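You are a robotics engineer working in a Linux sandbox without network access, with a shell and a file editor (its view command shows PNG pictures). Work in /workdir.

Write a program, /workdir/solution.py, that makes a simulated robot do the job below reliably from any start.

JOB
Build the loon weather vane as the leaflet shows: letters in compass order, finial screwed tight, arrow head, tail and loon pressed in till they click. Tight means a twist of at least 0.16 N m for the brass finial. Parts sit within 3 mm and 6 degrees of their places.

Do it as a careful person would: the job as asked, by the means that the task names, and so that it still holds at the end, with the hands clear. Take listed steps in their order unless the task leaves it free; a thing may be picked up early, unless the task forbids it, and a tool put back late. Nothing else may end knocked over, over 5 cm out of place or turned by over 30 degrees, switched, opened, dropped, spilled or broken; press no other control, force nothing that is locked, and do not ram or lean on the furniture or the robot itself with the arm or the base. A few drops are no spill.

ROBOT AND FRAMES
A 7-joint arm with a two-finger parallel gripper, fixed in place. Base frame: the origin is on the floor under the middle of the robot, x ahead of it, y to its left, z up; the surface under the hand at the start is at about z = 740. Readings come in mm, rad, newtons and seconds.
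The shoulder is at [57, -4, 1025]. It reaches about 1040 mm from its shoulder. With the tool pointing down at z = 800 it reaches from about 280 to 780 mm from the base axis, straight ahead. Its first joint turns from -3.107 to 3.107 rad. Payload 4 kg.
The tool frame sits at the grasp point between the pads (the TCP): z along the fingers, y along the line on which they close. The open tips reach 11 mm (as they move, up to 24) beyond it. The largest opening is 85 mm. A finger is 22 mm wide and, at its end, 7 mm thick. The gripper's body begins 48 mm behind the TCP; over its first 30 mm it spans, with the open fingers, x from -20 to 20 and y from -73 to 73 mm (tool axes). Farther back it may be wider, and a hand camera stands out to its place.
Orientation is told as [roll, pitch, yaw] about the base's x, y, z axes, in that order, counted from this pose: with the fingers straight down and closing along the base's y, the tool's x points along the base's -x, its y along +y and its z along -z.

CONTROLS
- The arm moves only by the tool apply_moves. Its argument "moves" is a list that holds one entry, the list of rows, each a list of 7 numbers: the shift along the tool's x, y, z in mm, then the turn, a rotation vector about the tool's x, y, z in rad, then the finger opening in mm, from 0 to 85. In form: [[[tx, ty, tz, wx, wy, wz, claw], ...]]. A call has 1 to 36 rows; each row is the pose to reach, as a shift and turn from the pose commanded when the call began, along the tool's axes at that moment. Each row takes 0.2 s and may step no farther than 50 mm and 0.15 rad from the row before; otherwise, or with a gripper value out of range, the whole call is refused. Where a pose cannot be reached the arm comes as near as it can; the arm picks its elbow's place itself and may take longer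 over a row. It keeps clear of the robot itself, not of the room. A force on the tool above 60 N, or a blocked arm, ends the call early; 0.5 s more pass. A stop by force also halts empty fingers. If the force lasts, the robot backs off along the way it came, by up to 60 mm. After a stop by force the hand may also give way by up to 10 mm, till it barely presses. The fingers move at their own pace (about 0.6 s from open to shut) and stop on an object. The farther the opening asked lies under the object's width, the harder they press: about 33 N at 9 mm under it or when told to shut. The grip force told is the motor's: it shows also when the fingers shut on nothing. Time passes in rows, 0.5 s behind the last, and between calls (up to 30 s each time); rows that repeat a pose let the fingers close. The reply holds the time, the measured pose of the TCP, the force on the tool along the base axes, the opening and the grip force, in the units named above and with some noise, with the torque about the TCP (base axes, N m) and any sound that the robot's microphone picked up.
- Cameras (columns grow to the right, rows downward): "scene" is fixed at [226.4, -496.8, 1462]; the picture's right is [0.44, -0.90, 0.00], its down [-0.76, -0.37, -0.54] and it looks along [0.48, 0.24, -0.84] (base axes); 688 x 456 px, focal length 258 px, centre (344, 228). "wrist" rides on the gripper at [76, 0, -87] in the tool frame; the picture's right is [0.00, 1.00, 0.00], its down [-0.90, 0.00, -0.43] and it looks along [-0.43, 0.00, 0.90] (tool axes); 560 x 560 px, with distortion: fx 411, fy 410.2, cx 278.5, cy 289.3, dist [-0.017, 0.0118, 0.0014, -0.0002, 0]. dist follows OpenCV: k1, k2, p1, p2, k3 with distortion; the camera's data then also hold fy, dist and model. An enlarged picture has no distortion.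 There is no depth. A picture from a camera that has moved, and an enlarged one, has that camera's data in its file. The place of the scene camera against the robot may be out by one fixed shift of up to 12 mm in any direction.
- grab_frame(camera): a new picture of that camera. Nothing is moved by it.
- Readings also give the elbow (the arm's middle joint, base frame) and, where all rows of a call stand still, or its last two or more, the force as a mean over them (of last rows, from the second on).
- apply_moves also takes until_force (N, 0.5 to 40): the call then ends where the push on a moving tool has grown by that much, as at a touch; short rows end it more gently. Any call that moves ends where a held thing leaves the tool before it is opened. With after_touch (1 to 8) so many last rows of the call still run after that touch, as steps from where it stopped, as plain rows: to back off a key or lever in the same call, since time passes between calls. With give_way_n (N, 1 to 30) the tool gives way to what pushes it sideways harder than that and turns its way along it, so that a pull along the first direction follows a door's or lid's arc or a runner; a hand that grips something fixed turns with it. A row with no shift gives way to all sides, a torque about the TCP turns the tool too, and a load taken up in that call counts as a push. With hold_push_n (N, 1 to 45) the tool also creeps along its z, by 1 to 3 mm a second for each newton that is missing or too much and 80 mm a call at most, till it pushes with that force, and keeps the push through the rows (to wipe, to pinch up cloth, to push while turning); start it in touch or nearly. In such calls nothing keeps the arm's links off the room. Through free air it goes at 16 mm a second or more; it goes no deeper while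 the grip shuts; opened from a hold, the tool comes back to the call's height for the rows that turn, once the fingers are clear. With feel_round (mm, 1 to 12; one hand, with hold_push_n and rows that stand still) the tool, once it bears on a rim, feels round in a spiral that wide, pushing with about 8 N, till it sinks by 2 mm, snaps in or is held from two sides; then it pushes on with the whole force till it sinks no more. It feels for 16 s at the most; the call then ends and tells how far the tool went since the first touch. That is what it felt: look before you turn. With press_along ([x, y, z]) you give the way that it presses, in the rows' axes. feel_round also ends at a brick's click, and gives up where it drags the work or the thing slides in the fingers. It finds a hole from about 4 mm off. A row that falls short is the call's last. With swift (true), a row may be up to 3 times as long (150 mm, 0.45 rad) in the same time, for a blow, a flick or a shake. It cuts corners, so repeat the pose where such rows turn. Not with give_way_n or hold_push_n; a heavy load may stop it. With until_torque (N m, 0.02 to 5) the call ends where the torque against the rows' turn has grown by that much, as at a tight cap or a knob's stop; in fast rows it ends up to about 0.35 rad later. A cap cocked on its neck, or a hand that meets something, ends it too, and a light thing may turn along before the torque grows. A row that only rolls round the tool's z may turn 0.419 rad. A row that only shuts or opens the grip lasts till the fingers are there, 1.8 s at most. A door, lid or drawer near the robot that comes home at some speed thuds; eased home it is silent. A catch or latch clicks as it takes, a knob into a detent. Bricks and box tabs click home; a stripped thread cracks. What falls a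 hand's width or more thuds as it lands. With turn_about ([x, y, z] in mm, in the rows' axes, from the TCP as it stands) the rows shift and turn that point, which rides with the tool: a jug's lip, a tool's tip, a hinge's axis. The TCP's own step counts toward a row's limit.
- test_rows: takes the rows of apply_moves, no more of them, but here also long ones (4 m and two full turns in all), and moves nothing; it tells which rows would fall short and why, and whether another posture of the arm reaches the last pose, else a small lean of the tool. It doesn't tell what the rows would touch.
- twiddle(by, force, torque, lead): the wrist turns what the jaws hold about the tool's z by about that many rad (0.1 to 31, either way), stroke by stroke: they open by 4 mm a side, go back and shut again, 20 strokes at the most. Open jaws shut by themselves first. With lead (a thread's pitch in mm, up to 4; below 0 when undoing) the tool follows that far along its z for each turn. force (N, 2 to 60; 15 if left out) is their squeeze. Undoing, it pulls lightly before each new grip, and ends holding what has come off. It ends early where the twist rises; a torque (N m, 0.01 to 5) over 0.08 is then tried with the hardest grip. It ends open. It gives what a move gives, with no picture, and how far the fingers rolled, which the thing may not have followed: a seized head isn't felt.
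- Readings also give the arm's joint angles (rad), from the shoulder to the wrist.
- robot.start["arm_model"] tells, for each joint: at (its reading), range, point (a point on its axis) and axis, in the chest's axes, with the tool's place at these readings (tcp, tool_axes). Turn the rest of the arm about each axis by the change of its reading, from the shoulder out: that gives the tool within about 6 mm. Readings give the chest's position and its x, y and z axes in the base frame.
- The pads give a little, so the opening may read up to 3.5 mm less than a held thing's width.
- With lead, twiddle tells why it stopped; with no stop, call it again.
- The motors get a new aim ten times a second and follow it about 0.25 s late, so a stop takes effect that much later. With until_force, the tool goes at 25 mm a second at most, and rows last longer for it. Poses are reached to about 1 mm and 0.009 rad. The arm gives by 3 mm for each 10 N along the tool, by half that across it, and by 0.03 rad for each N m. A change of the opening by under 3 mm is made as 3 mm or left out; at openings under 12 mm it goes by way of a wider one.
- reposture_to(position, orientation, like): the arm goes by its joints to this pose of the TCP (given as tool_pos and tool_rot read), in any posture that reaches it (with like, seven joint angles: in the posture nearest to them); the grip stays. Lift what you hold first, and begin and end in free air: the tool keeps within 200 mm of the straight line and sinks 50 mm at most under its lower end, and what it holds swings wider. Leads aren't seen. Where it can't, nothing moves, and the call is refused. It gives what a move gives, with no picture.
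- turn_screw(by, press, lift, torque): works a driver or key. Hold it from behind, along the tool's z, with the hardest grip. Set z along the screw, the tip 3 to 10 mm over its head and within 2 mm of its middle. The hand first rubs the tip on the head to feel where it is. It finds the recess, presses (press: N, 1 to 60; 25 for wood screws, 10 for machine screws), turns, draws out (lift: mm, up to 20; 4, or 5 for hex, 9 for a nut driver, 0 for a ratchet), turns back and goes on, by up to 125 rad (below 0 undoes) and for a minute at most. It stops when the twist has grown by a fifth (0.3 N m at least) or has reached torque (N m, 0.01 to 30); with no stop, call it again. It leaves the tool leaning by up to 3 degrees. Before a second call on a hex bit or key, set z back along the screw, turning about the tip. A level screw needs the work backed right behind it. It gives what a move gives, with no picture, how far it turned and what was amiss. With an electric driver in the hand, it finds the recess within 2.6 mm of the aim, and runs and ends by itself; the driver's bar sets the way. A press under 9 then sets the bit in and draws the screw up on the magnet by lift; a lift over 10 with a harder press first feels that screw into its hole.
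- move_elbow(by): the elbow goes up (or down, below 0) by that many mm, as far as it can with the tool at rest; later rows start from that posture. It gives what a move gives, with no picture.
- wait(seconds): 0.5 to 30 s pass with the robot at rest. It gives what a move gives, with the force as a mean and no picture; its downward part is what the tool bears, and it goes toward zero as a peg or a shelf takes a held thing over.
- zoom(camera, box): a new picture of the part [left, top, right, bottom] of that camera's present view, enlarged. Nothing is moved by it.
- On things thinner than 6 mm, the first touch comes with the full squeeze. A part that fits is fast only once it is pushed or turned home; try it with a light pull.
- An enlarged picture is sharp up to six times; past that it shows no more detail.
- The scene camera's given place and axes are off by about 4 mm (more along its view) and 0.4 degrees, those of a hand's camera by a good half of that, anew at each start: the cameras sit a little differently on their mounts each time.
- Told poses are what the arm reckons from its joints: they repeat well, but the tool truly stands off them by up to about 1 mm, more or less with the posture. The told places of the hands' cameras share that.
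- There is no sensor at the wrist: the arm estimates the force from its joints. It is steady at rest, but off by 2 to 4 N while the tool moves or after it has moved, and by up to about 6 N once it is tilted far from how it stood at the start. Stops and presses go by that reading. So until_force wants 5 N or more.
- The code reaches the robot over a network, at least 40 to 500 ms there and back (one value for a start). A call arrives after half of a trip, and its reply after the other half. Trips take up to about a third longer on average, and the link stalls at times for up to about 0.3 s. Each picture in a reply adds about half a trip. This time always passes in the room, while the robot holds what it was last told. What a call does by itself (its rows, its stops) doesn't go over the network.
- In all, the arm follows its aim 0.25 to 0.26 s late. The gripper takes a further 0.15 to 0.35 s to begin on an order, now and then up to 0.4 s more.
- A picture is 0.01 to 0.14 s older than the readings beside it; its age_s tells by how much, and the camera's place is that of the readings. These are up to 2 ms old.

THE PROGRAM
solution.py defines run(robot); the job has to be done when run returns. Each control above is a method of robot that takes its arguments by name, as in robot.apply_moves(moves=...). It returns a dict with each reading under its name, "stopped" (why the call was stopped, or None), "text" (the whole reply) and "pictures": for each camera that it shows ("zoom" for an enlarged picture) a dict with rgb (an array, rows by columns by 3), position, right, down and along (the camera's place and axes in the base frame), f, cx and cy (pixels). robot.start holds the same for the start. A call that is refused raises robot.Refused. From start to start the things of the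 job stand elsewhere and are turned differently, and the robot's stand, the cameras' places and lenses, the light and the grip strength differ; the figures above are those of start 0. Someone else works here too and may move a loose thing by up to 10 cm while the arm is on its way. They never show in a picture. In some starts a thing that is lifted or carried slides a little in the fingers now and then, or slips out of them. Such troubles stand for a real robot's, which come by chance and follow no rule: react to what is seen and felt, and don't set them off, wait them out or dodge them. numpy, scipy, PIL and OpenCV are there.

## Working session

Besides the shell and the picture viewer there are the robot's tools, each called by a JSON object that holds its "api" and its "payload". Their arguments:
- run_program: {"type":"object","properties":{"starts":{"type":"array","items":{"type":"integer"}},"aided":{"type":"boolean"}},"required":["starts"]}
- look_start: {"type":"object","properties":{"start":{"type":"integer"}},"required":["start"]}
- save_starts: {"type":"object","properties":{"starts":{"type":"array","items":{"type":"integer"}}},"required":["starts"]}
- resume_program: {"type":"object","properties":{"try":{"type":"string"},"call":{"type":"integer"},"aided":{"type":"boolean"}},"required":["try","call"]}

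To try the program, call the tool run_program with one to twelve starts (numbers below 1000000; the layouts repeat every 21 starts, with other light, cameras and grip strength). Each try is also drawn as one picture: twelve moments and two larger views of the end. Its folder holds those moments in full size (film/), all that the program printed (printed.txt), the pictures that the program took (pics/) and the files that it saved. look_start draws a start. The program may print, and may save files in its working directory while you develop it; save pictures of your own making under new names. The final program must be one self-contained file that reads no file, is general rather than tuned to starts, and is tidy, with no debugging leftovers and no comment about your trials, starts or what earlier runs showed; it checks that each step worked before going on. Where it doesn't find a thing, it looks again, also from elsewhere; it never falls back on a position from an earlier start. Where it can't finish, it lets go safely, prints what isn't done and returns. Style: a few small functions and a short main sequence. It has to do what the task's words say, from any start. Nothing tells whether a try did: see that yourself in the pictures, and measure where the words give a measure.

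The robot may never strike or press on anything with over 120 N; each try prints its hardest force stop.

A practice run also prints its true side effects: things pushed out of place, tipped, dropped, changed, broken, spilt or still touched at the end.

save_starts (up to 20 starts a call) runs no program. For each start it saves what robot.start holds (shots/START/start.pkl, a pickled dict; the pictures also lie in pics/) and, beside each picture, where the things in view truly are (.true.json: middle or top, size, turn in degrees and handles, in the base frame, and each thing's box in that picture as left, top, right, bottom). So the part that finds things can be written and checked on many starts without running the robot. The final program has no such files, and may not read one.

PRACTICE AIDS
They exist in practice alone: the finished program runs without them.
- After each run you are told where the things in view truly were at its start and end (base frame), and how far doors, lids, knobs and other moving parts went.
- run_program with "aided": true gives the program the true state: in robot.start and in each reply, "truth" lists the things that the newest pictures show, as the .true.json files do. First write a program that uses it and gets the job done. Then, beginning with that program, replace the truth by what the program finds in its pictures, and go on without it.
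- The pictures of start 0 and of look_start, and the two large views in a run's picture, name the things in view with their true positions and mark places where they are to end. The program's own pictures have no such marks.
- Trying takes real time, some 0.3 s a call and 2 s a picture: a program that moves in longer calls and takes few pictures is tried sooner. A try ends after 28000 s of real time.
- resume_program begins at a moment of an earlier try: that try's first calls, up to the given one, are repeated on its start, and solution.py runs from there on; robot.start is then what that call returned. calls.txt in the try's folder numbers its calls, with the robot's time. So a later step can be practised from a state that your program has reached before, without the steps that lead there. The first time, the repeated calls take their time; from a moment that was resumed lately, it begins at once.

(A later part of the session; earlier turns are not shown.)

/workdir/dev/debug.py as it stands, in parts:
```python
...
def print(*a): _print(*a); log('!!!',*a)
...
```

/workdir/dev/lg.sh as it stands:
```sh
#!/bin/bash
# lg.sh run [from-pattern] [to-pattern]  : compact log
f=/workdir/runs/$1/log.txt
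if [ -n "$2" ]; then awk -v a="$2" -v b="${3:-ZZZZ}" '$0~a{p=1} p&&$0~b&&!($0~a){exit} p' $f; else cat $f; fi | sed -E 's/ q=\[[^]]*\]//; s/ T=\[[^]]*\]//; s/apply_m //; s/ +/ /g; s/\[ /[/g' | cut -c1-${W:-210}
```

```bash
cd /workdir && W=170 dev/lg.sh 023_start18 "can't bring the head" "can't find" | grep -vE "^#.*(move_e|wait)" | sed -n 4,60p | cut -c1-170; cat dev/ov.py
```

```text
 * in hand head [22.15 0.18 36.9 ] tilt=1 yaw=49.0 belief=[22.55 0.15 35.33]
#444 t=988 n=16 p=[291. 301.9 1189.6] F=[3.2 -0.1 0. ] g=10.1/27.7 
 fit156 shaft q=0.88 d=[-0.4 0.32 -0.09] w=[0.13 0.25 0.18] at=[395.96 438.41 941.98] yaw=49.6 true=[396.0, 439.0, 941.0] 49.0 0
===== head cpu=182
!!! Setback: can't bring the head to its place as it is held
#446 t=996 n=24 p=[656.5 40. 806.2] F=[1.4 -0.1 -0.2] g=10.1/27.7 
 * in hand head [22.11 -0.02 37.13] tilt=27 yaw=60.0 belief=[22.55 0.15 35.33]
#447 t=999 n=19 {'until_force': 6} p=[656.1 39.2 783.5] F=[1.3 0.5 1. ] g=10.1/27.4 stopped in row 11: the force on the tool changed by as much as was asked; the commande
#449 t=1002 n=2 p=[656.1 39.1 783.4] F=[1.3 0.7 0.5] g=18.8/0.1 
#450 t=1004 n=6 p=[644.3 19.8 816.2] F=[2.5 0.7 -0.7] g=18.8/0.0 
#451 t=1007 n=14 p=[643.9 19.7 1160. ] F=[1.2 1.8 -1.1] g=18.8/0.1 
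===== stock cpu=182
#452 t=1008 n=4 p=[643.9 19.7 1159.9] F=[1.2 1.9 -1.1] g=18.8/0.0 
#453 t=1010 n=2 p=[643.9 19.7 1159.9] F=[1.2 1.9 -1.1] g=85.1/0.0 
#454 t=1015 n=14 p=[514. 162.4 1141.8] F=[2.6 -0.7 -0.9] g=85.1/0.0 
#463 t=1020 n=15 p=[676.8 -6.1 1142.1] F=[2.4 1.1 -0.8] g=85.1/0.0 
===== find_lost ['head'] fallen {'finial', 'head'} cpu=183
 match head [(0.12, [664.0, 54.0, 754.0], 67), (0.12, [665.0, 56.0, 754.0], -118), (0.11, [668.0, 59.0, 754.0], -120)]
#471 t=1030 n=23 p=[571.1 131.5 878.9] F=[0.8 -0.7 0. ] g=85.1/0.0 
#473 t=1033 n=9 p=[641.2 173.4 878. ] F=[0.6 -1.5 1.3] g=85.1/0.0 
 fit157 head q=0.16 d=[-0.16 -2.6 0. ] w=[-0. -0. -2.69] at=[666.6 53.07 754.46] yaw=64.1 true=[672.0, 67.0, 764.0] 60.0 46
 fit158 head q=0.19 d=[-1.44 2.79 -0. ] w=[-0. -0. 2.27] at=[667.41 54.45 754.46] yaw=-111.0 true=[672.0, 67.0, 764.0] 60.0 46
 fit159 head q=0.18 d=[1.37 2.22 0. ] w=[0. 0. 3.35] at=[665.84 53.25 754.46] yaw=-115.0 true=[672.0, 67.0, 764.0] 60.0 46
 fit160 head q=0.14 d=[-2.21 -4.2 -0. ] w=[-0. -0. 5.06] at=[667.18 51.57 754.46] yaw=66.7 true=[672.0, 67.0, 764.0] 60.0 46
 fit161 head q=0.25 d=[-3.71 3.72 -2.53] w=[-9.43 -15.97 3.86] at=[663.7 58.17 757.93] yaw=-98.8 true=[672.0, 67.0, 764.0] 60.0 46
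 fit162 head q=0.27 d=[0.58 -1.27 -10.26] w=[10.42 -17.62 7.19] at=[666.42 51.99 750.21] yaw=-98.0 true=[672.0, 67.0, 764.0] 60.0 46
 fit163 head q=0.19 d=[-0.04 -3.13 -6.39] w=[-17.96 -15.43 5.7 ] at=[666.56 49.93 754.08] yaw=56.2 true=[672.0, 67.0, 764.0] 60.0 46
 fit164 head q=0.14 d=[-3.41 0.49 -5.91] w=[-21.1 -14.1 -4.26] at=[663.77 52.06 754.55] yaw=47.4 true=[672.0, 67.0, 764.0] 60.0 46
 FOUND {} left ['head']
#475 t=1043 n=24 p=[518.9 454.2 1142. ] F=[1.5 -0.9 -2.5] g=85.1/0.0 
#485 t=1048 n=14 p=[737.5 170.1 1139.9] F=[1.8 -0.5 -0.4] g=85.1/0.0 
===== find_lost ['head'] fallen {'finial', 'head'} cpu=192
 match head [(0.21, [663.0, 52.0, 754.0], 61), (0.16, [664.0, 55.0, 754.0], -119), (0.16, [662.0, 51.0, 754.0], 59)]
#494 t=1059 n=25 p=[569.3 129.9 877.9] F=[0.8 -0.8 0.6] g=85.1/0.1 
#496 t=1062 n=9 p=[639.7 170.9 878.6] F=[1.8 -2. 0.5] g=85.1/0.0 
 fit165 head q=0.14 d=[2.83 -3.82 0. ] w=[-0. 0. 4.66] at=[667.41 52.77 754.46] yaw=65.8 true=[672.0, 67.0, 764.0] 60.0 46
 fit166 head q=0.18 d=[-2.85 1.83 0. ] w=[0. -0. 5.47] at=[665.67 53.75 754.46] yaw=-113.3 true=[672.0, 67.0, 764.0] 60.0 46
 fit167 head q=0.11 d=[-0.66 -2.95 -0. ] w=[0. -0. 5.01] at=[664.47 49.05 754.46] yaw=64.4 true=[672.0, 67.0, 764.0] 60.0 46
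 fit168 head q=0.18 d=[-3.58 1.7 0. ] w=[-0. 0. 4.29] at=[665.55 53.34 754.46] yaw=-116.3 true=[672.0, 67.0, 764.0] 60.0 46
 fit169 head q=0.18 d=[2.62 2.12 0. ] w=[0. -0. 0.75] at=[676.41 53.4 744.9 ] yaw=-145.6 true=[672.0, 67.0, 764.0] 60.0 46
 fit170 head q=0.16 d=[3.96 -7.67 -0. ] w=[-0. 0. 5.95] at=[684.96 52.43 744.9 ] yaw=39.6 true=[672.0, 67.0, 764.0] 60.0 46
 fit171 head q=0.17 d=[0.6 4.3 -0. ] w=[-0. 0. 2.89] at=[671.91 42.65 744.9 ] yaw=-101.6 true=[672.0, 67.0, 764.0] 60.0 46
 fit172 head q=0.16 d=[0.78 -4.04 -0. ] w=[0. -0. 6.87] at=[672. 44.05 744.9 ] yaw=82.4 true=[672.0, 67.0, 764.0] 60.0 46
 fit173 head q=0.20 d=[2.97 0.16 0. ] w=[-16.17 16.11 -1.63] at=[679.39 53.56 750.9 ] yaw=-148.2 true=[672.0, 67.0, 764.0] 60.0 46
 fit174 head q=0.30 d=[-0.33 0.83 -6.34] w=[-8.83 -13.98 0.58] at=[665.34 54.58 754.13] yaw=-105.1 true=[672.0, 67.0, 764.0] 60.0 46
 fit175 head q=0.21 d=[0.01 -3.29 -9.63] w=[0.93 -19.9 4.37] at=[665.56 50.05 750.83] yaw=-100.7 true=[672.0, 67.0, 764.0] 60.0 46
 fit176 head q=0.20 d=[0.33 -3. 8.38] w=[23.39 14.16 -4.03] at=[672.24 39.64 759.28] yaw=-109.1 true=[672.0, 67.0, 764.0] 60.0 46
 FOUND {} left ['head']
#498 t=1073 n=23 p=[237.3 669.7 1139.5] F=[2.2 -0.1 0.1] g=85.1/0.0 
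#508 t=1078 n=18 p=[500.5 276.5 1131.4] F=[1. 1.9 0.5] g=85.1/0.1 
===== find_lost ['head'] fallen {'finial', 'head'} cpu=201
 match head [(0.15, [667.0, 58.0, 754.0], -110), (0.13, [676.0, 63.0, 745.0], 34), (0.12, [666.0, 56.0, 754.0], -120)]
#518 t=1086 n=14 p=[573.7 132.1 879.7] F=[2.5 -1.2 0.1] g=85.1/0.1 
#520 t=1089 n=9 p=[644.5 177.1 878.5] F=[1. -0.4 0.3] g=85.1/0.0 
 fit177 head q=0.23 d=[1.28 3.94 0. ] w=[0. -0. 5.72] at=[670.43 55.33 754.46] yaw=-103.9 true=[672.0, 67.0, 764.0] 60.0 46
 fit178 head q=0.14 d=[-6.33 -0.14 -0. ] w=[-0. -0. 4.27] at=[665.15 51.86 754.46] yaw=74.6 true=[672.0, 67.0, 764.0] 60.0 46
 fit179 head q=0.14 d=[7.97 -6.67 -0. ] w=[-0. 0. 2.15] at=[686.06 62.28 744.9 ] yaw=36.1 true=[672.0, 67.0, 764.0] 60.0 46
# views of a run's surveys, for offline use
exec(open("/workdir/dev/lib.py").read())
import json,sys,re
def surveys(run): return sorted(int(os.path.basename(f).split('_')[1]) for f in glob.glob(f'/workdir/runs/{run}/state_*_survey.pkl'))
def run_views(run,call):
    d=f'/workdir/runs/{run}'; S=load(f'{d}/state_{call}_survey.pkl'); st=int(run.split('start')[1])
    class R: start=load(f'/workdir/shots/{st}/start.pkl')
    told=Arm(R).mount
    calls=[l.split() for l in open(d+'/calls.txt') if l[0].isdigit()]; zs=[int(c[0]) for c in calls if c[3]=='zoom']
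    pics=sorted(glob.glob(d+'/pics/*_zoom.png'),key=lambda f:int(os.path.basename(f).split('_')[0])); assert len(pics)==len(zs)
    V=[]; eyes=[]
    for c,f in zip(zs,pics):
        if c<=call: continue
        j=json.load(open(f[:-3]+'json'))
        if j['position'] not in eyes: eyes.append(j['position'])
        if j['position'][2]<1150 or abs(j['f']/S['lens']['f']-3)>.05: break
        tool=cam_of(j)@inverse(told); v=View(cv2.imread(f)[...,::-1].copy(),tool@S['mount'],j['f'],(j['cx']-.5,j['cy']-.5))
        v.screens=apply(tool,fingers_at(85 if call<10 else 20).triangles); V.append(v)
    return V,S
def crops(O,points,mat,size=60):
    rows=[]
    for p in points:
        row=[]
        for o in O:
            if o.view.shows(np.array(p,float),5):
                u=o.view.project(np.array(p,float)); h=int(size*o.view.scale(np.array(p,float))/2)
                m=np.dstack([o.materials[mat],o.glare,1-o.open])*255
                row.append(np.concatenate([cv2.resize(cv2.getRectSubPix(i.astype(np.uint8),(2*h,2*h),tuple(u)),(130,130)) for i in (o.view.rgb,m)],1))
        rows.append(np.concatenate((row+[np.zeros((130,260,3),np.uint8)]*4)[:4],1))
    return np.concatenate(rows)
if __name__=='__main__':
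    out=[]
    for call in (109,167):
        V,S=run_views('022_start0',call); print(len(V)); table=find_table(V); O=[o for o in (Overview(v,table) for v in V) if o.wood>.03]
        out+=[crops(O,[(397,62,780),(401,-8,780)],'brass',90),crops(O,[(472,-619,777)],'copper',110)]
    cv2.imwrite('/tmp/m.png',np.concatenate(out)[...,::-1])
```

```bash
cd /workdir && W=170 dev/lg.sh 023_start19 "can't bring the N" "DROP" | grep -E "match|FOUND|moved|in hand|until_force|fit.*N q" | head -24; W=170 dev/lg.sh 023_start19 | tail -150 | grep -E "match|FOUND|moved|in hand" | head -12;  W=170 dev/lg.sh 023_start19 | grep -E "until_force': 6|(moved|in hand) N" | tail -12; grep -n "FOUND" runs/023_start19/log.txt | head -1 | cut -c1-200
```

```text
 * in hand N [0.79 0.61 18.47] tilt=52 yaw=0.0 belief=[-0.86 -0.07 19.32]
#222 t=449 n=19 {'until_force': 6} p=[73. -560.1 773.5] F=[1. -1.4 1.2] g=7.5/31.2 stopped in row 12: the force on the tool changed by as much as was asked; the commanded
 match N [(0.33, [67.0, -560.0, 757.0], -91), (0.29, [66.0, -561.0, 757.0], 84), (0.21, [68.0, -561.0, 757.0], 117)]
 fit092 N q=0.41 d=[1.2 0.98 0. ] w=[0. -0. 0.39] at=[67.76 -561.66 757. ] yaw=-96.8 true=[69.0, -561.0, 757.0] 1.0 90
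 fit093 N q=0.26 d=[-1.55 3.87 0. ] w=[0. 0. 1.02] at=[62.91 -561.93 757. ] yaw=89.4 true=[69.0, -561.0, 757.0] 1.0 90
 fit094 N q=0.36 d=[-1.17 -1.59 0. ] w=[-0. -0. 1.09] at=[67.89 -561.91 757. ] yaw=80.5 true=[69.0, -561.0, 757.0] 1.0 90
 fit095 N q=0.31 d=[2.28 -6.82 -0. ] w=[0. 0. 1.7] at=[59.41 -562.2 757. ] yaw=-92.2 true=[69.0, -561.0, 757.0] 1.0 90
 fit096 N q=0.14 d=[-5.52 1.59 -0. ] w=[-0. 0. 2.49] at=[66.8 -561.03 770.5 ] yaw=-177.5 true=[69.0, -561.0, 757.0] 1.0 90
 fit097 N q=0.16 d=[4.99 -1.51 -0. ] w=[0. 0. 3.15] at=[66.27 -560.95 770.5 ] yaw=3.2 true=[69.0, -561.0, 757.0] 1.0 90
 fit098 N q=0.18 d=[-6.04 5.1 -0. ] w=[-0. -0. 2.93] at=[68.89 -563.81 780.5 ] yaw=-172.8 true=[69.0, -561.0, 757.0] 1.0 90
 fit099 N q=0.17 d=[6.01 -5.11 -0. ] w=[0. 0. 3.24] at=[68.86 -563.82 780.5 ] yaw=7.5 true=[69.0, -561.0, 757.0] 1.0 90
 fit100 N q=0.47 d=[0.24 0.97 -5.11] w=[-0.1 -0.81 0.09] at=[68. -560.69 757.89] yaw=172.8 true=[69.0, -561.0, 757.0] 1.0 90
 fit101 N q=0.44 d=[-0.21 0.62 -5.35] w=[0.58 -0.83 0.22] at=[67.69 -561.28 757.65] yaw=34.8 true=[69.0, -561.0, 757.0] 1.0 90
 fit102 N q=0.30 d=[-3.22 -0.18 -6.14] w=[0.65 0.23 -0.77] at=[56.19 -562.38 756.86] yaw=108.9 true=[69.0, -561.0, 757.0] 1.0 90
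 fit103 N q=0.22 d=[-0.07 2.96 -3.44] w=[-0.25 4.5 -1.39] at=[62.84 -558.97 759.56] yaw=2.5 true=[69.0, -561.0, 757.0] 1.0 90
 FOUND {} left ['N']
 match N [(0.42, [67.0, -561.0, 757.0], -79), (0.36, [67.0, -561.0, 757.0], 102), (0.22, [66.0, -560.0, 757.0], 25)]
 fit104 N q=0.42 d=[1.92 2.18 0. ] w=[0. -0. -0.73] at=[69.52 -562.06 757. ] yaw=-83.8 true=[69.0, -561.0, 757.0] 1.0 90
 fit105 N q=0.25 d=[-1. 3.82 0. ] w=[0. 0. 1.62] at=[63.46 -562.29 757. ] yaw=100.2 true=[69.0, -561.0, 757.0] 1.0 90
 fit106 N q=0.37 d=[-2.11 -2.08 -0. ] w=[0. -0. 0.44] at=[69.49 -562.26 757. ] yaw=105.8 true=[69.0, -561.0, 757.0] 1.0 90
 fit107 N q=0.29 d=[0.15 -7.94 0. ] w=[-0. -0. 1.62] at=[59.28 -562.39 757. ] yaw=-77.3 true=[69.0, -561.0, 757.0] 1.0 90
 fit108 N q=0.16 d=[4.19 -2.5 -0. ] w=[0. 0. 2.25] at=[59.02 -554.76 770.5 ] yaw=2.8 true=[69.0, -561.0, 757.0] 1.0 90
 fit109 N q=0.16 d=[1.34 2.14 -0. ] w=[0. 0. 0.35] at=[53.49 -554.46 770.5 ] yaw=-179.1 true=[69.0, -561.0, 757.0] 1.0 90
 fit110 N q=0.40 d=[-0.03 0.37 -5.97] w=[-0.01 0.55 1.48] at=[69.5 -561.69 757.03] yaw=1.8 true=[69.0, -561.0, 757.0] 1.0 90
 match N [(0.37, [69.0, -549.0, 757.0], 180), (0.33, [70.0, -549.0, 757.0], 68), (0.23, [68.0, -548.0, 757.0], 52)]
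 FOUND {} left ['N']
 match N [(0.25, [69.0, -549.0, 757.0], 63), (0.25, [69.0, -549.0, 757.0], -121), (0.24, [62.0, -544.0, 781.0], 158)]
 FOUND {} left ['N']
 match N [(0.34, [69.0, -549.0, 757.0], -110), (0.26, [69.0, -549.0, 757.0], 72), (0.14, [70.0, -549.0, 757.0], 3)]
 FOUND {} left ['N']
 match N []
 FOUND {} left ['N']
 match N [(0.31, [68.0, -549.0, 757.0], -119), (0.3, [68.0, -549.0, 757.0], 76), (0.17, [69.0, -549.0, 757.0], 100)]
 FOUND {} left ['N']
 match N [(0.36, [69.0, -548.0, 757.0], -174), (0.35, [70.0, -549.0, 757.0], -123), (0.21, [70.0, -549.0, 757.0], -89)]
 FOUND {} left ['N']
#546 t=990 n=18 {'until_force': 6} p=[73.3 -559.3 773. ] F=[0.3 -2.1 0.6] g=7.5/31.6 stopped in row 12: the force on the tool changed by as much as was asked; the command
 * moved N [69.0, -560.0, 757.0] 0.0 90 -> [69.0, -560.0, 757.0] 90.0 90
 * in hand N [-9.01 -0.42 22.88] tilt=90 yaw=89.0 belief=[-7.95 0.12 23.77]
 * in hand N [-7.78 -0.08 22.36] tilt=3 yaw=-135.0 belief=[-7.95 0.12 23.77]
#1001 t=1730 n=11 {'until_force': 6} p=[642.1 -64.4 818.3] F=[2.5 -0.7 3. ] g=8.1/31.7 stopped in row 5: the force on the tool changed by as much as was asked; the comman
 * in hand N [-7.55 -0.24 22.52] tilt=3 yaw=-135.0 belief=[-7.95 0.12 23.77]
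#1007 t=1739 n=11 {'until_force': 6} p=[640.9 -65.5 818.4] F=[0.9 -0.8 3. ] g=8.1/32.4 stopped in row 5: the force on the tool changed by as much as was asked; the comman
 * in hand N [-7.9 0.41 22.24] tilt=3 yaw=-135.0 belief=[-8.12 0.1 24.72]
#1012 t=1747 n=11 {'until_force': 6} p=[643.1 -63.1 804.4] F=[0.8 -0.8 4.2] g=8.1/32.1 
 * moved N [647.0, -59.0, 781.0] -135.0 4 -> [646.0, -60.0, 780.0] -133.0 0
 * in hand N [-0.49 0.35 18.9 ] tilt=0 yaw=-134.0 belief=[0.17 -0. 18.5 ]
#1030 t=1789 n=19 {'until_force': 6} p=[75.5 -551.9 773.7] F=[1.9 0. 0.7] g=7.5/31.8 stopped in row 12: the force on the tool changed by as much as was asked; the command
81:  FOUND {'leaflet': [860.1, -485.4, 873.1], 'mast': [614.9, -344.7, 858.5], 'large ball': [350.8, -388.3, 765.5], 'cross': [768.3, -172.5, 750.0], 'W': [694.6, -8.5, 780.8], 'S': [598.5, -110.8, 78
```

View /workdir/runs/023_start19/film.png

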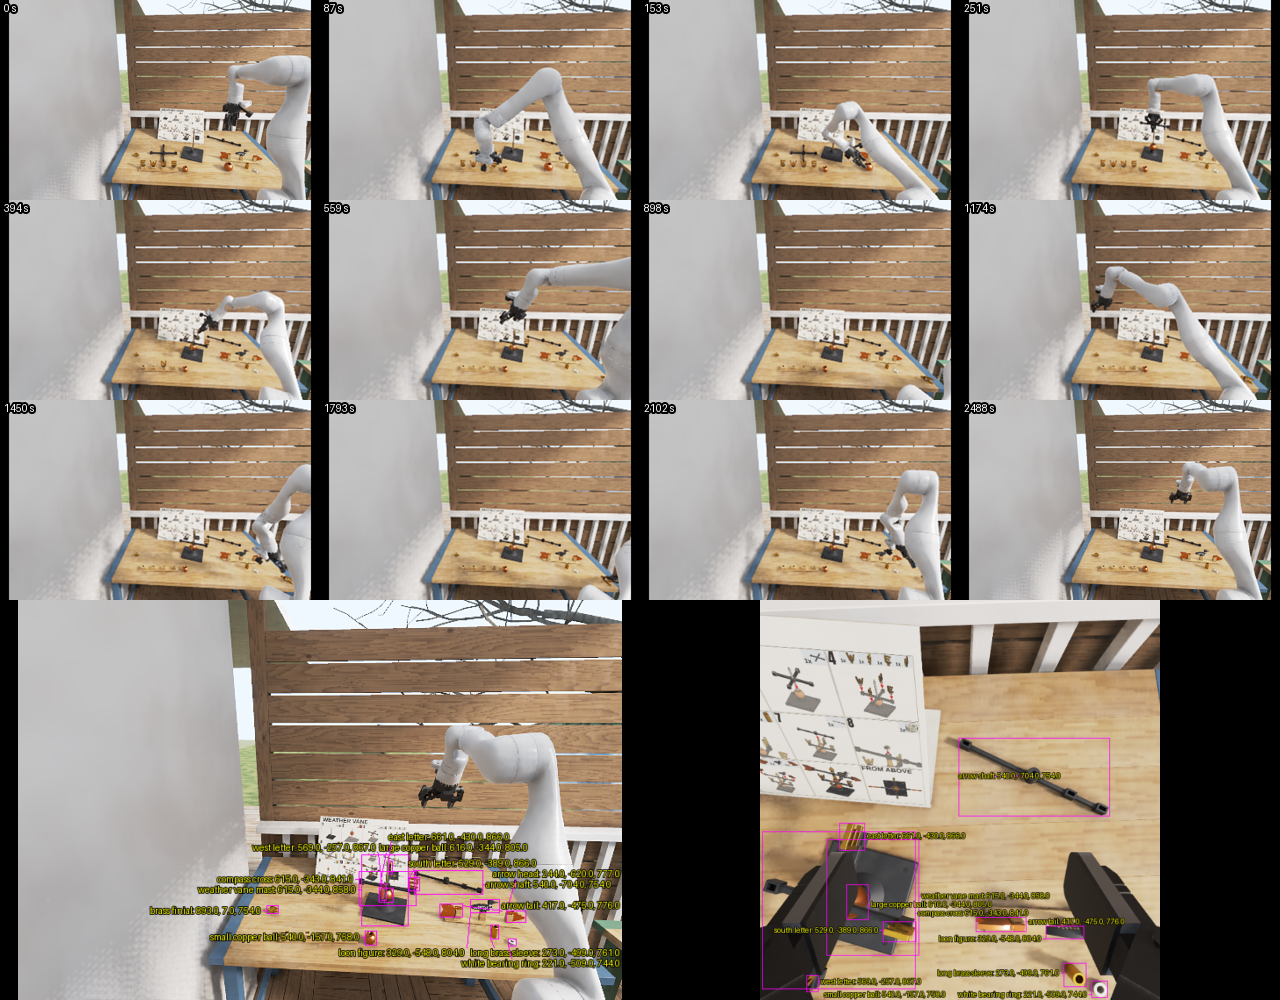

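```bash
cd /workdir && python - <<'E'
import cv2,glob,numpy as np
fs=[glob.glob(f'runs/023_start19/f{n}_*.jpg')[0] for n in ('100','104')]
cv2.imwrite('/tmp/m.png',cv2.resize(np.concatenate([cv2.imread(f) for f in fs]),None,fx=.8,fy=.8,interpolation=cv2.INTER_AREA))
E
grep -E "fit.* N q" runs/023_start19/log.txt | awk '{print $3}' | cut -c3- | tr '\n' ' '
```

```text
0.39 0.39 0.68 0.53 0.21 0.23 0.41 0.40 0.87 0.84 0.81 0.41 0.26 0.36 0.31 0.14 0.16 0.18 0.17 0.47 0.44 0.30 0.22 0.42 0.25 0.37 0.29 0.16 0.16 0.40 0.36 0.22 0.24 0.30 0.27 0.33 0.19 0.15 0.14 0.39 0.29 0.23 0.20 0.35 0.23 0.34 0.28 0.18 0.17 0.20 0.21 0.18 0.16 0.41 0.33 0.26 0.21 0.37 0.24 0.34 0.30 0.16 0.17 0.40 0.41 0.24 0.21 0.39 0.18 0.27 0.23 0.15 0.16 0.41 0.32 0.20 0.17 0.36 0.22 0.32 0.24 0.16 0.16 0.35 0.32 0.23 0.20 0.39 0.23 0.33 0.27 0.15 0.16 0.19 0.21 0.17 0.15 0.41 0.34 0.26 0.19 0.53 0.29 0.46 0.32 0.18 0.16 0.18 0.16 0.51 0.40 0.32 0.24 0.88 0.83 0.79 0.90 0.92 0.91 0.87 0.86 0.87 0.79 0.34 0.20 0.31 0.25 0.16 0.15 0.18 0.16 0.33 0.33 0.23 0.19 0.37 0.19 0.30 0.23 0.15 0.16 0.42 0.33 0.23 0.18 0.34 0.20 0.29 0.25 0.14 0.16 0.35 0.31 0.21 0.22 0.34 0.20 0.30 0.25 0.15 0.17 0.17 0.21 0.17 0.19 0.42 0.34 0.23 0.29 0.38 0.24 0.37 0.27 0.17 0.16 0.44 0.35 0.24 0.19 0.35 0.21 0.31 0.25 0.16 0.16 0.40 0.33 0.22 0.19 0.28 0.22 0.38 0.21 0.14 0.14 0.39 0.28 0.22 0.22 0.34 0.17 0.26 0.21 0.16 0.16 0.15 0.18 0.18 0.15 0.42 0.29 0.23 0.20 0.36 0.18 0.27 0.23 0.14 0.15 0.16 0.18 0.40 0.33 0.21 0.18 0.30 0.18 0.29 0.25 0.16 0.18 0.42 0.30 0.24 0.20 0.37 0.29 0.38 0.25 0.15 0.14 0.45 0.43 0.28 0.22 0.40 0.24 0.32 0.27 0.19 0.20 0.15 0.15 0.18 0.17 0.42 0.38 0.27 0.25 0.35 0.20 0.31 0.25 0.14 0.15 0.16 0.15 0.45 0.30 0.22 0.19 0.39 0.23 0.32 0.26 0.15 0.15 0.40 0.34 0.25 0.20 0.48 0.30 0.43 0.32 0.16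 0.15 0.56 0.45 0.31 0.25 0.73 0.77 0.77 0.92 0.94 0.94 0.93 0.85 0.87 0.80 0.40 0.18 0.35 0.21 0.13 0.13 0.13 0.13 0.12 0.11 0.41 0.37 0.18 0.19 0.41 0.22 0.37 0.20 0.13 0.15 0.43 0.40 0.19 0.23 0.13 0.14 0.12 0.11 0.19 0.15 0.17 0.14 0.40 0.20 0.35 0.19 0.21 0.18 0.13 0.14 0.11 0.10 0.44 0.31 0.23 0.18 0.40 0.20 0.36 0.21 0.13 0.12 0.13 0.14 0.13 0.12 0.44 0.30 0.16 0.18 0.40 0.17 0.35 0.20 0.16 0.13 0.44 0.35 0.18 0.22 0.39 0.17 0.35 0.22 0.14 0.13 0.40 0.37 0.25 0.15 0.41 0.18 0.36 0.20 0.18 0.15 0.15 0.14 0.11 0.14 0.47 0.31 0.19 0.19 0.40 0.20 0.36 0.22 0.10 0.10 0.11 0.12 0.12 0.13 0.41 0.29 0.19 0.16 0.41 0.19 0.37 0.20 0.15 0.14 0.41 0.32 0.18 0.15 0.35 0.21 0.39 0.18 0.14 0.13 0.41 0.37 0.21 0.21 0.41 0.20 0.36 0.20 0.18 0.14 0.15 0.15 0.10 0.12 0.44 0.32 0.17 0.20 0.41 0.17 0.35 0.21 0.11 0.11 0.13 0.13 0.15 0.13 0.43 0.34 0.17 0.18 0.41 0.17 0.35 0.20 0.12 0.11 0.47 0.28 0.19 0.20 0.41 0.18 0.36 0.20 0.16 0.12 0.43 0.31 0.16 0.21 0.40 0.19 0.36 0.21 0.18 0.15 0.15 0.14 0.12 0.13 0.45 0.28 0.18 0.16 
```

View /tmp/m.png

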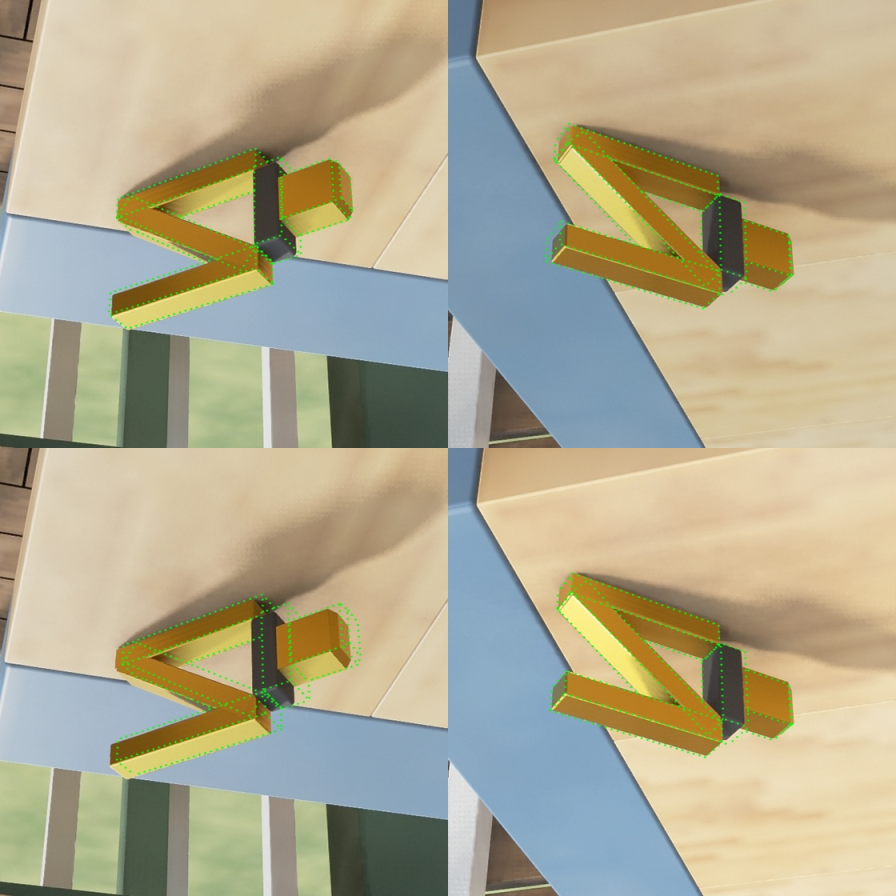

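```bash
cd /workdir && sed -n 196,212p runs/023_start0/log.txt | grep -E "fit|===|!!!" | cut -c1-170; W=170 dev/lg.sh 023_start1 "===== tail" | grep -E "match|FOUND|moved|!!!|PICK|SLID|heard|=====|until_force': 6" | cut -c1-170 | head -40; grep -hE "fit[0-9]+ [NESW] q" runs/023_start{0,1,3,18,10}/log.txt | awk '$0~/ 86[0-9.]+ *\] yaw/{print $2,$3}' | tr '\n' ' '
```

```text
  fit070 W q=0.83 d=[ 1.3   4.04 -8.  ] w=[-0.18  0.02 -0.1 ] at=[626.21 -84.92 859.37] yaw=-97.5 true=[626.0, -87.0, 862.0] -98.0 3
  fit071 W q=0.46 d=[ 0.36  2.4  -5.7 ] w=[-0.18 -0.05  1.93] at=[625.28 -86.56 861.67] yaw=-95.5 true=[626.0, -87.0, 862.0] -98.0 3
  fit072 W q=0.44 d=[ 0.37  2.76 -5.52] w=[-0.11  0.05  2.38] at=[625.29 -86.2  861.85] yaw=-95.1 true=[626.0, -87.0, 862.0] -98.0 3
!!! Setback: the W isn't on its seat
===== stock cpu=82
  fit073 W q=0.51 d=[ 1.23  1.55 -6.88] w=[-0.23  0.04  1.37] at=[626.15 -87.41 860.48] yaw=-96.1 true=[626.0, -87.0, 862.0] -98.0 3
===== S cpu=82
===== tail cpu=180
PICK tail cost=2.24 at=[2.63 0. 25.99] w=10 lean=-7
!!! Setback: can't bring the tail to its place as it is held
===== stock cpu=182
===== tail cpu=184
!!! Setback: can't bring the tail to its place as it is held
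#621 t=1236 n=18 {'until_force': 6} p=[477.1 -279.8 800.4] F=[-1.2 -1. 0.3] g=10.0/35.9 stopped in row 14: the force on the tool changed by as much as was asked; the comm
===== stock cpu=184
===== find_lost ['tail'] fallen {'tail', 'finial'} cpu=186
 match tail [(0.47, [449.0, -280.0, 765.0], 0), (0.29, [449.0, -280.0, 765.0], 0), (0.24, [448.0, -280.0, 765.0], -3)]
 FOUND {'tail': [448.1, -280.2, 765.5]} left []
===== tail cpu=198
PICK tail cost=1.69 at=[0. 0. 25.49] w=10 lean=0
!!! Setback: the tail slipped out of the fingers
===== stock cpu=199
===== find_lost ['tail'] fallen {'tail', 'finial'} cpu=201
 match tail [(0.26, [480.0, -280.0, 765.0], 3), (0.26, [477.0, -281.0, 765.0], 3), (0.23, [472.0, -281.0, 765.0], 2)]
 FOUND {} left ['tail']
===== find_lost ['tail'] fallen {'tail', 'finial'} cpu=209
 match tail [(0.24, [485.0, -272.0, 776.0], 16), (0.24, [481.0, -278.0, 765.0], 16), (0.19, [473.0, -281.0, 765.0], 11)]
 FOUND {} left ['tail']
===== find_lost ['tail'] fallen {'tail', 'finial'} cpu=218
 match tail [(0.37, [481.0, -280.0, 765.0], 1), (0.36, [471.0, -280.0, 765.0], -179), (0.34, [478.0, -281.0, 776.0], 1)]
 FOUND {} left ['tail']
===== find_lost ['tail'] fallen {'tail', 'finial'} cpu=227
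 match tail [(0.21, [481.0, -280.0, 765.0], 5), (0.18, [471.0, -282.0, 765.0], 4), (0.18, [475.0, -282.0, 765.0], 3)]
 FOUND {} left ['tail']
===== find_lost ['tail'] fallen {'tail', 'finial'} cpu=237
 match tail []
 FOUND {} left ['tail']
!!! Setback: can't find the tail
===== stock cpu=240
===== find_lost ['tail'] fallen {'tail', 'finial'} cpu=242
 match tail [(0.25, [479.0, -281.0, 765.0], 3), (0.23, [475.0, -281.0, 765.0], 3), (0.23, [473.0, -281.0, 765.0], 2)]
 FOUND {} left ['tail']
===== find_lost ['tail'] fallen {'tail', 'finial'} cpu=250
 match tail [(0.26, [486.0, -272.0, 776.0], 16), (0.26, [483.0, -278.0, 765.0], 16), (0.18, [474.0, -281.0, 765.0], 9)]
 FOUND {} left ['tail']
===== find_lost ['tail'] fallen {'tail', 'finial'} cpu=259
 match tail [(0.33, [475.0, -281.0, 776.0], -179), (0.33, [470.0, -281.0, 765.0], -180), (0.33, [479.0, -281.0, 765.0], 1)]
W q=0.94 W q=0.46 W q=0.44 W q=0.51 S q=0.91 S q=0.75 E q=0.93 E q=0.73 E q=0.65 N q=0.90 N q=0.89 W q=0.84 W q=0.69 S q=0.84 S q=0.73 E q=0.94 E q=0.74 N q=0.89 N q=0.92 W q=0.94 W q=0.80 S q=0.90 S q=0.71 E q=0.89 E q=0.74 E q=0.60 N q=0.86 N q=0.87 W q=0.92 W q=0.77 S q=0.90 S q=0.72 E q=0.91 E q=0.74 E q=0.65 N q=0.88 N q=0.86 W q=0.89 W q=0.77 S q=0.80 S q=0.82 E q=0.64 E q=0.59 E q=0.61 N q=0.86 N q=0.78 
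```

```bash
cd /workdir && W=190 dev/lg.sh 023_start1 "PICK tail cost=1.69" "===== stock"; for r in 023_start{0,1,3,18,19,10}; do echo $r; grep -E "SLID|=====" runs/$r/log.txt | awk '/=====/{n=$2} /SLID/{print n,$0}' | python3 -c "
import sys,re
for l in sys.stdin:
    v=list(map(float,re.findall(r'-?\d+\.\d*',l)))
    if max(map(abs,v[:3]))>2.2 or abs(v[4])>5: print('  ',l.split()[0],v[:3],v[4])"; done
```

```text
PICK tail cost=1.69 at=[0. 0. 25.49] w=10 lean=0
#655 t=1295 n=2 p=[416.2 149.4 1191.5] F=[-1.4 -2.3 -1.8] g=23.7/0.1 
#656 t=1299 n=20 p=[473.7 -277.4 873.3] F=[0.2 -2.5 -1.3] g=23.7/0.1 
 fit223 tail q=0.81 d=[-0.44 0.14 0. ] w=[-0. -0. -0.1] at=[447.65 -280.09 765.53] yaw=0.0 true=[448.0, -280.0, 765.0] 0.0 0
#658 t=1301 n=4 p=[476. -280.3 836.5] F=[-0.3 -1.7 -1.9] g=23.7/0.0 
 fit224 tail q=0.79 d=[-0.24 -0.09 0. ] w=[-0. -0. 0.24] at=[447.41 -280.18 765.53] yaw=0.3 true=[448.0, -280.0, 765.0] 0.0 0
#660 t=1305 n=11 {'until_force': 10} p=[475.6 -279.4 801.1] F=[-0.1 -2. -0.5] g=23.7/0.1 
#661 t=1306 n=2 p=[475.6 -279.4 801.2] F=[-0.3 -2.2 -0.5] g=10.0/36.0 
 fit225 tail q=0.74 d=[-2.7 -0.09 3.79] w=[0.01 -1.27 -0.01] at=[444.23 -279.56 762.34] yaw=0.3 true=[448.0, -280.0, 765.0] 1.0 1
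#663 t=1308 n=6 p=[475.4 -279.7 835.8] F=[-0.3 -2.4 -0.4] g=0.0/29.1 stopped in row 5: the held thing left the tool; the commanded pose is now the measured one {'stopped in row 5': 'the held
 * in hand tail [-2.06 0.15 72.78] tilt=35 yaw=1.0 belief=[-28.51 -0. 35.42]
!!! Setback: the tail slipped out of the fingers
023_start0
023_start1
   W [0.07, -0.04, 3.17] 5.14
023_start3
   W [-2.21, -0.08, 0.85] -0.91
   sleeve [0.77, 0.04, 0.17] -5.44
   head [2.21, 0.13, -3.8] -2.11
023_start18
023_start19
   N [-1.16, 0.12, 5.3] 2.86
023_start10
```

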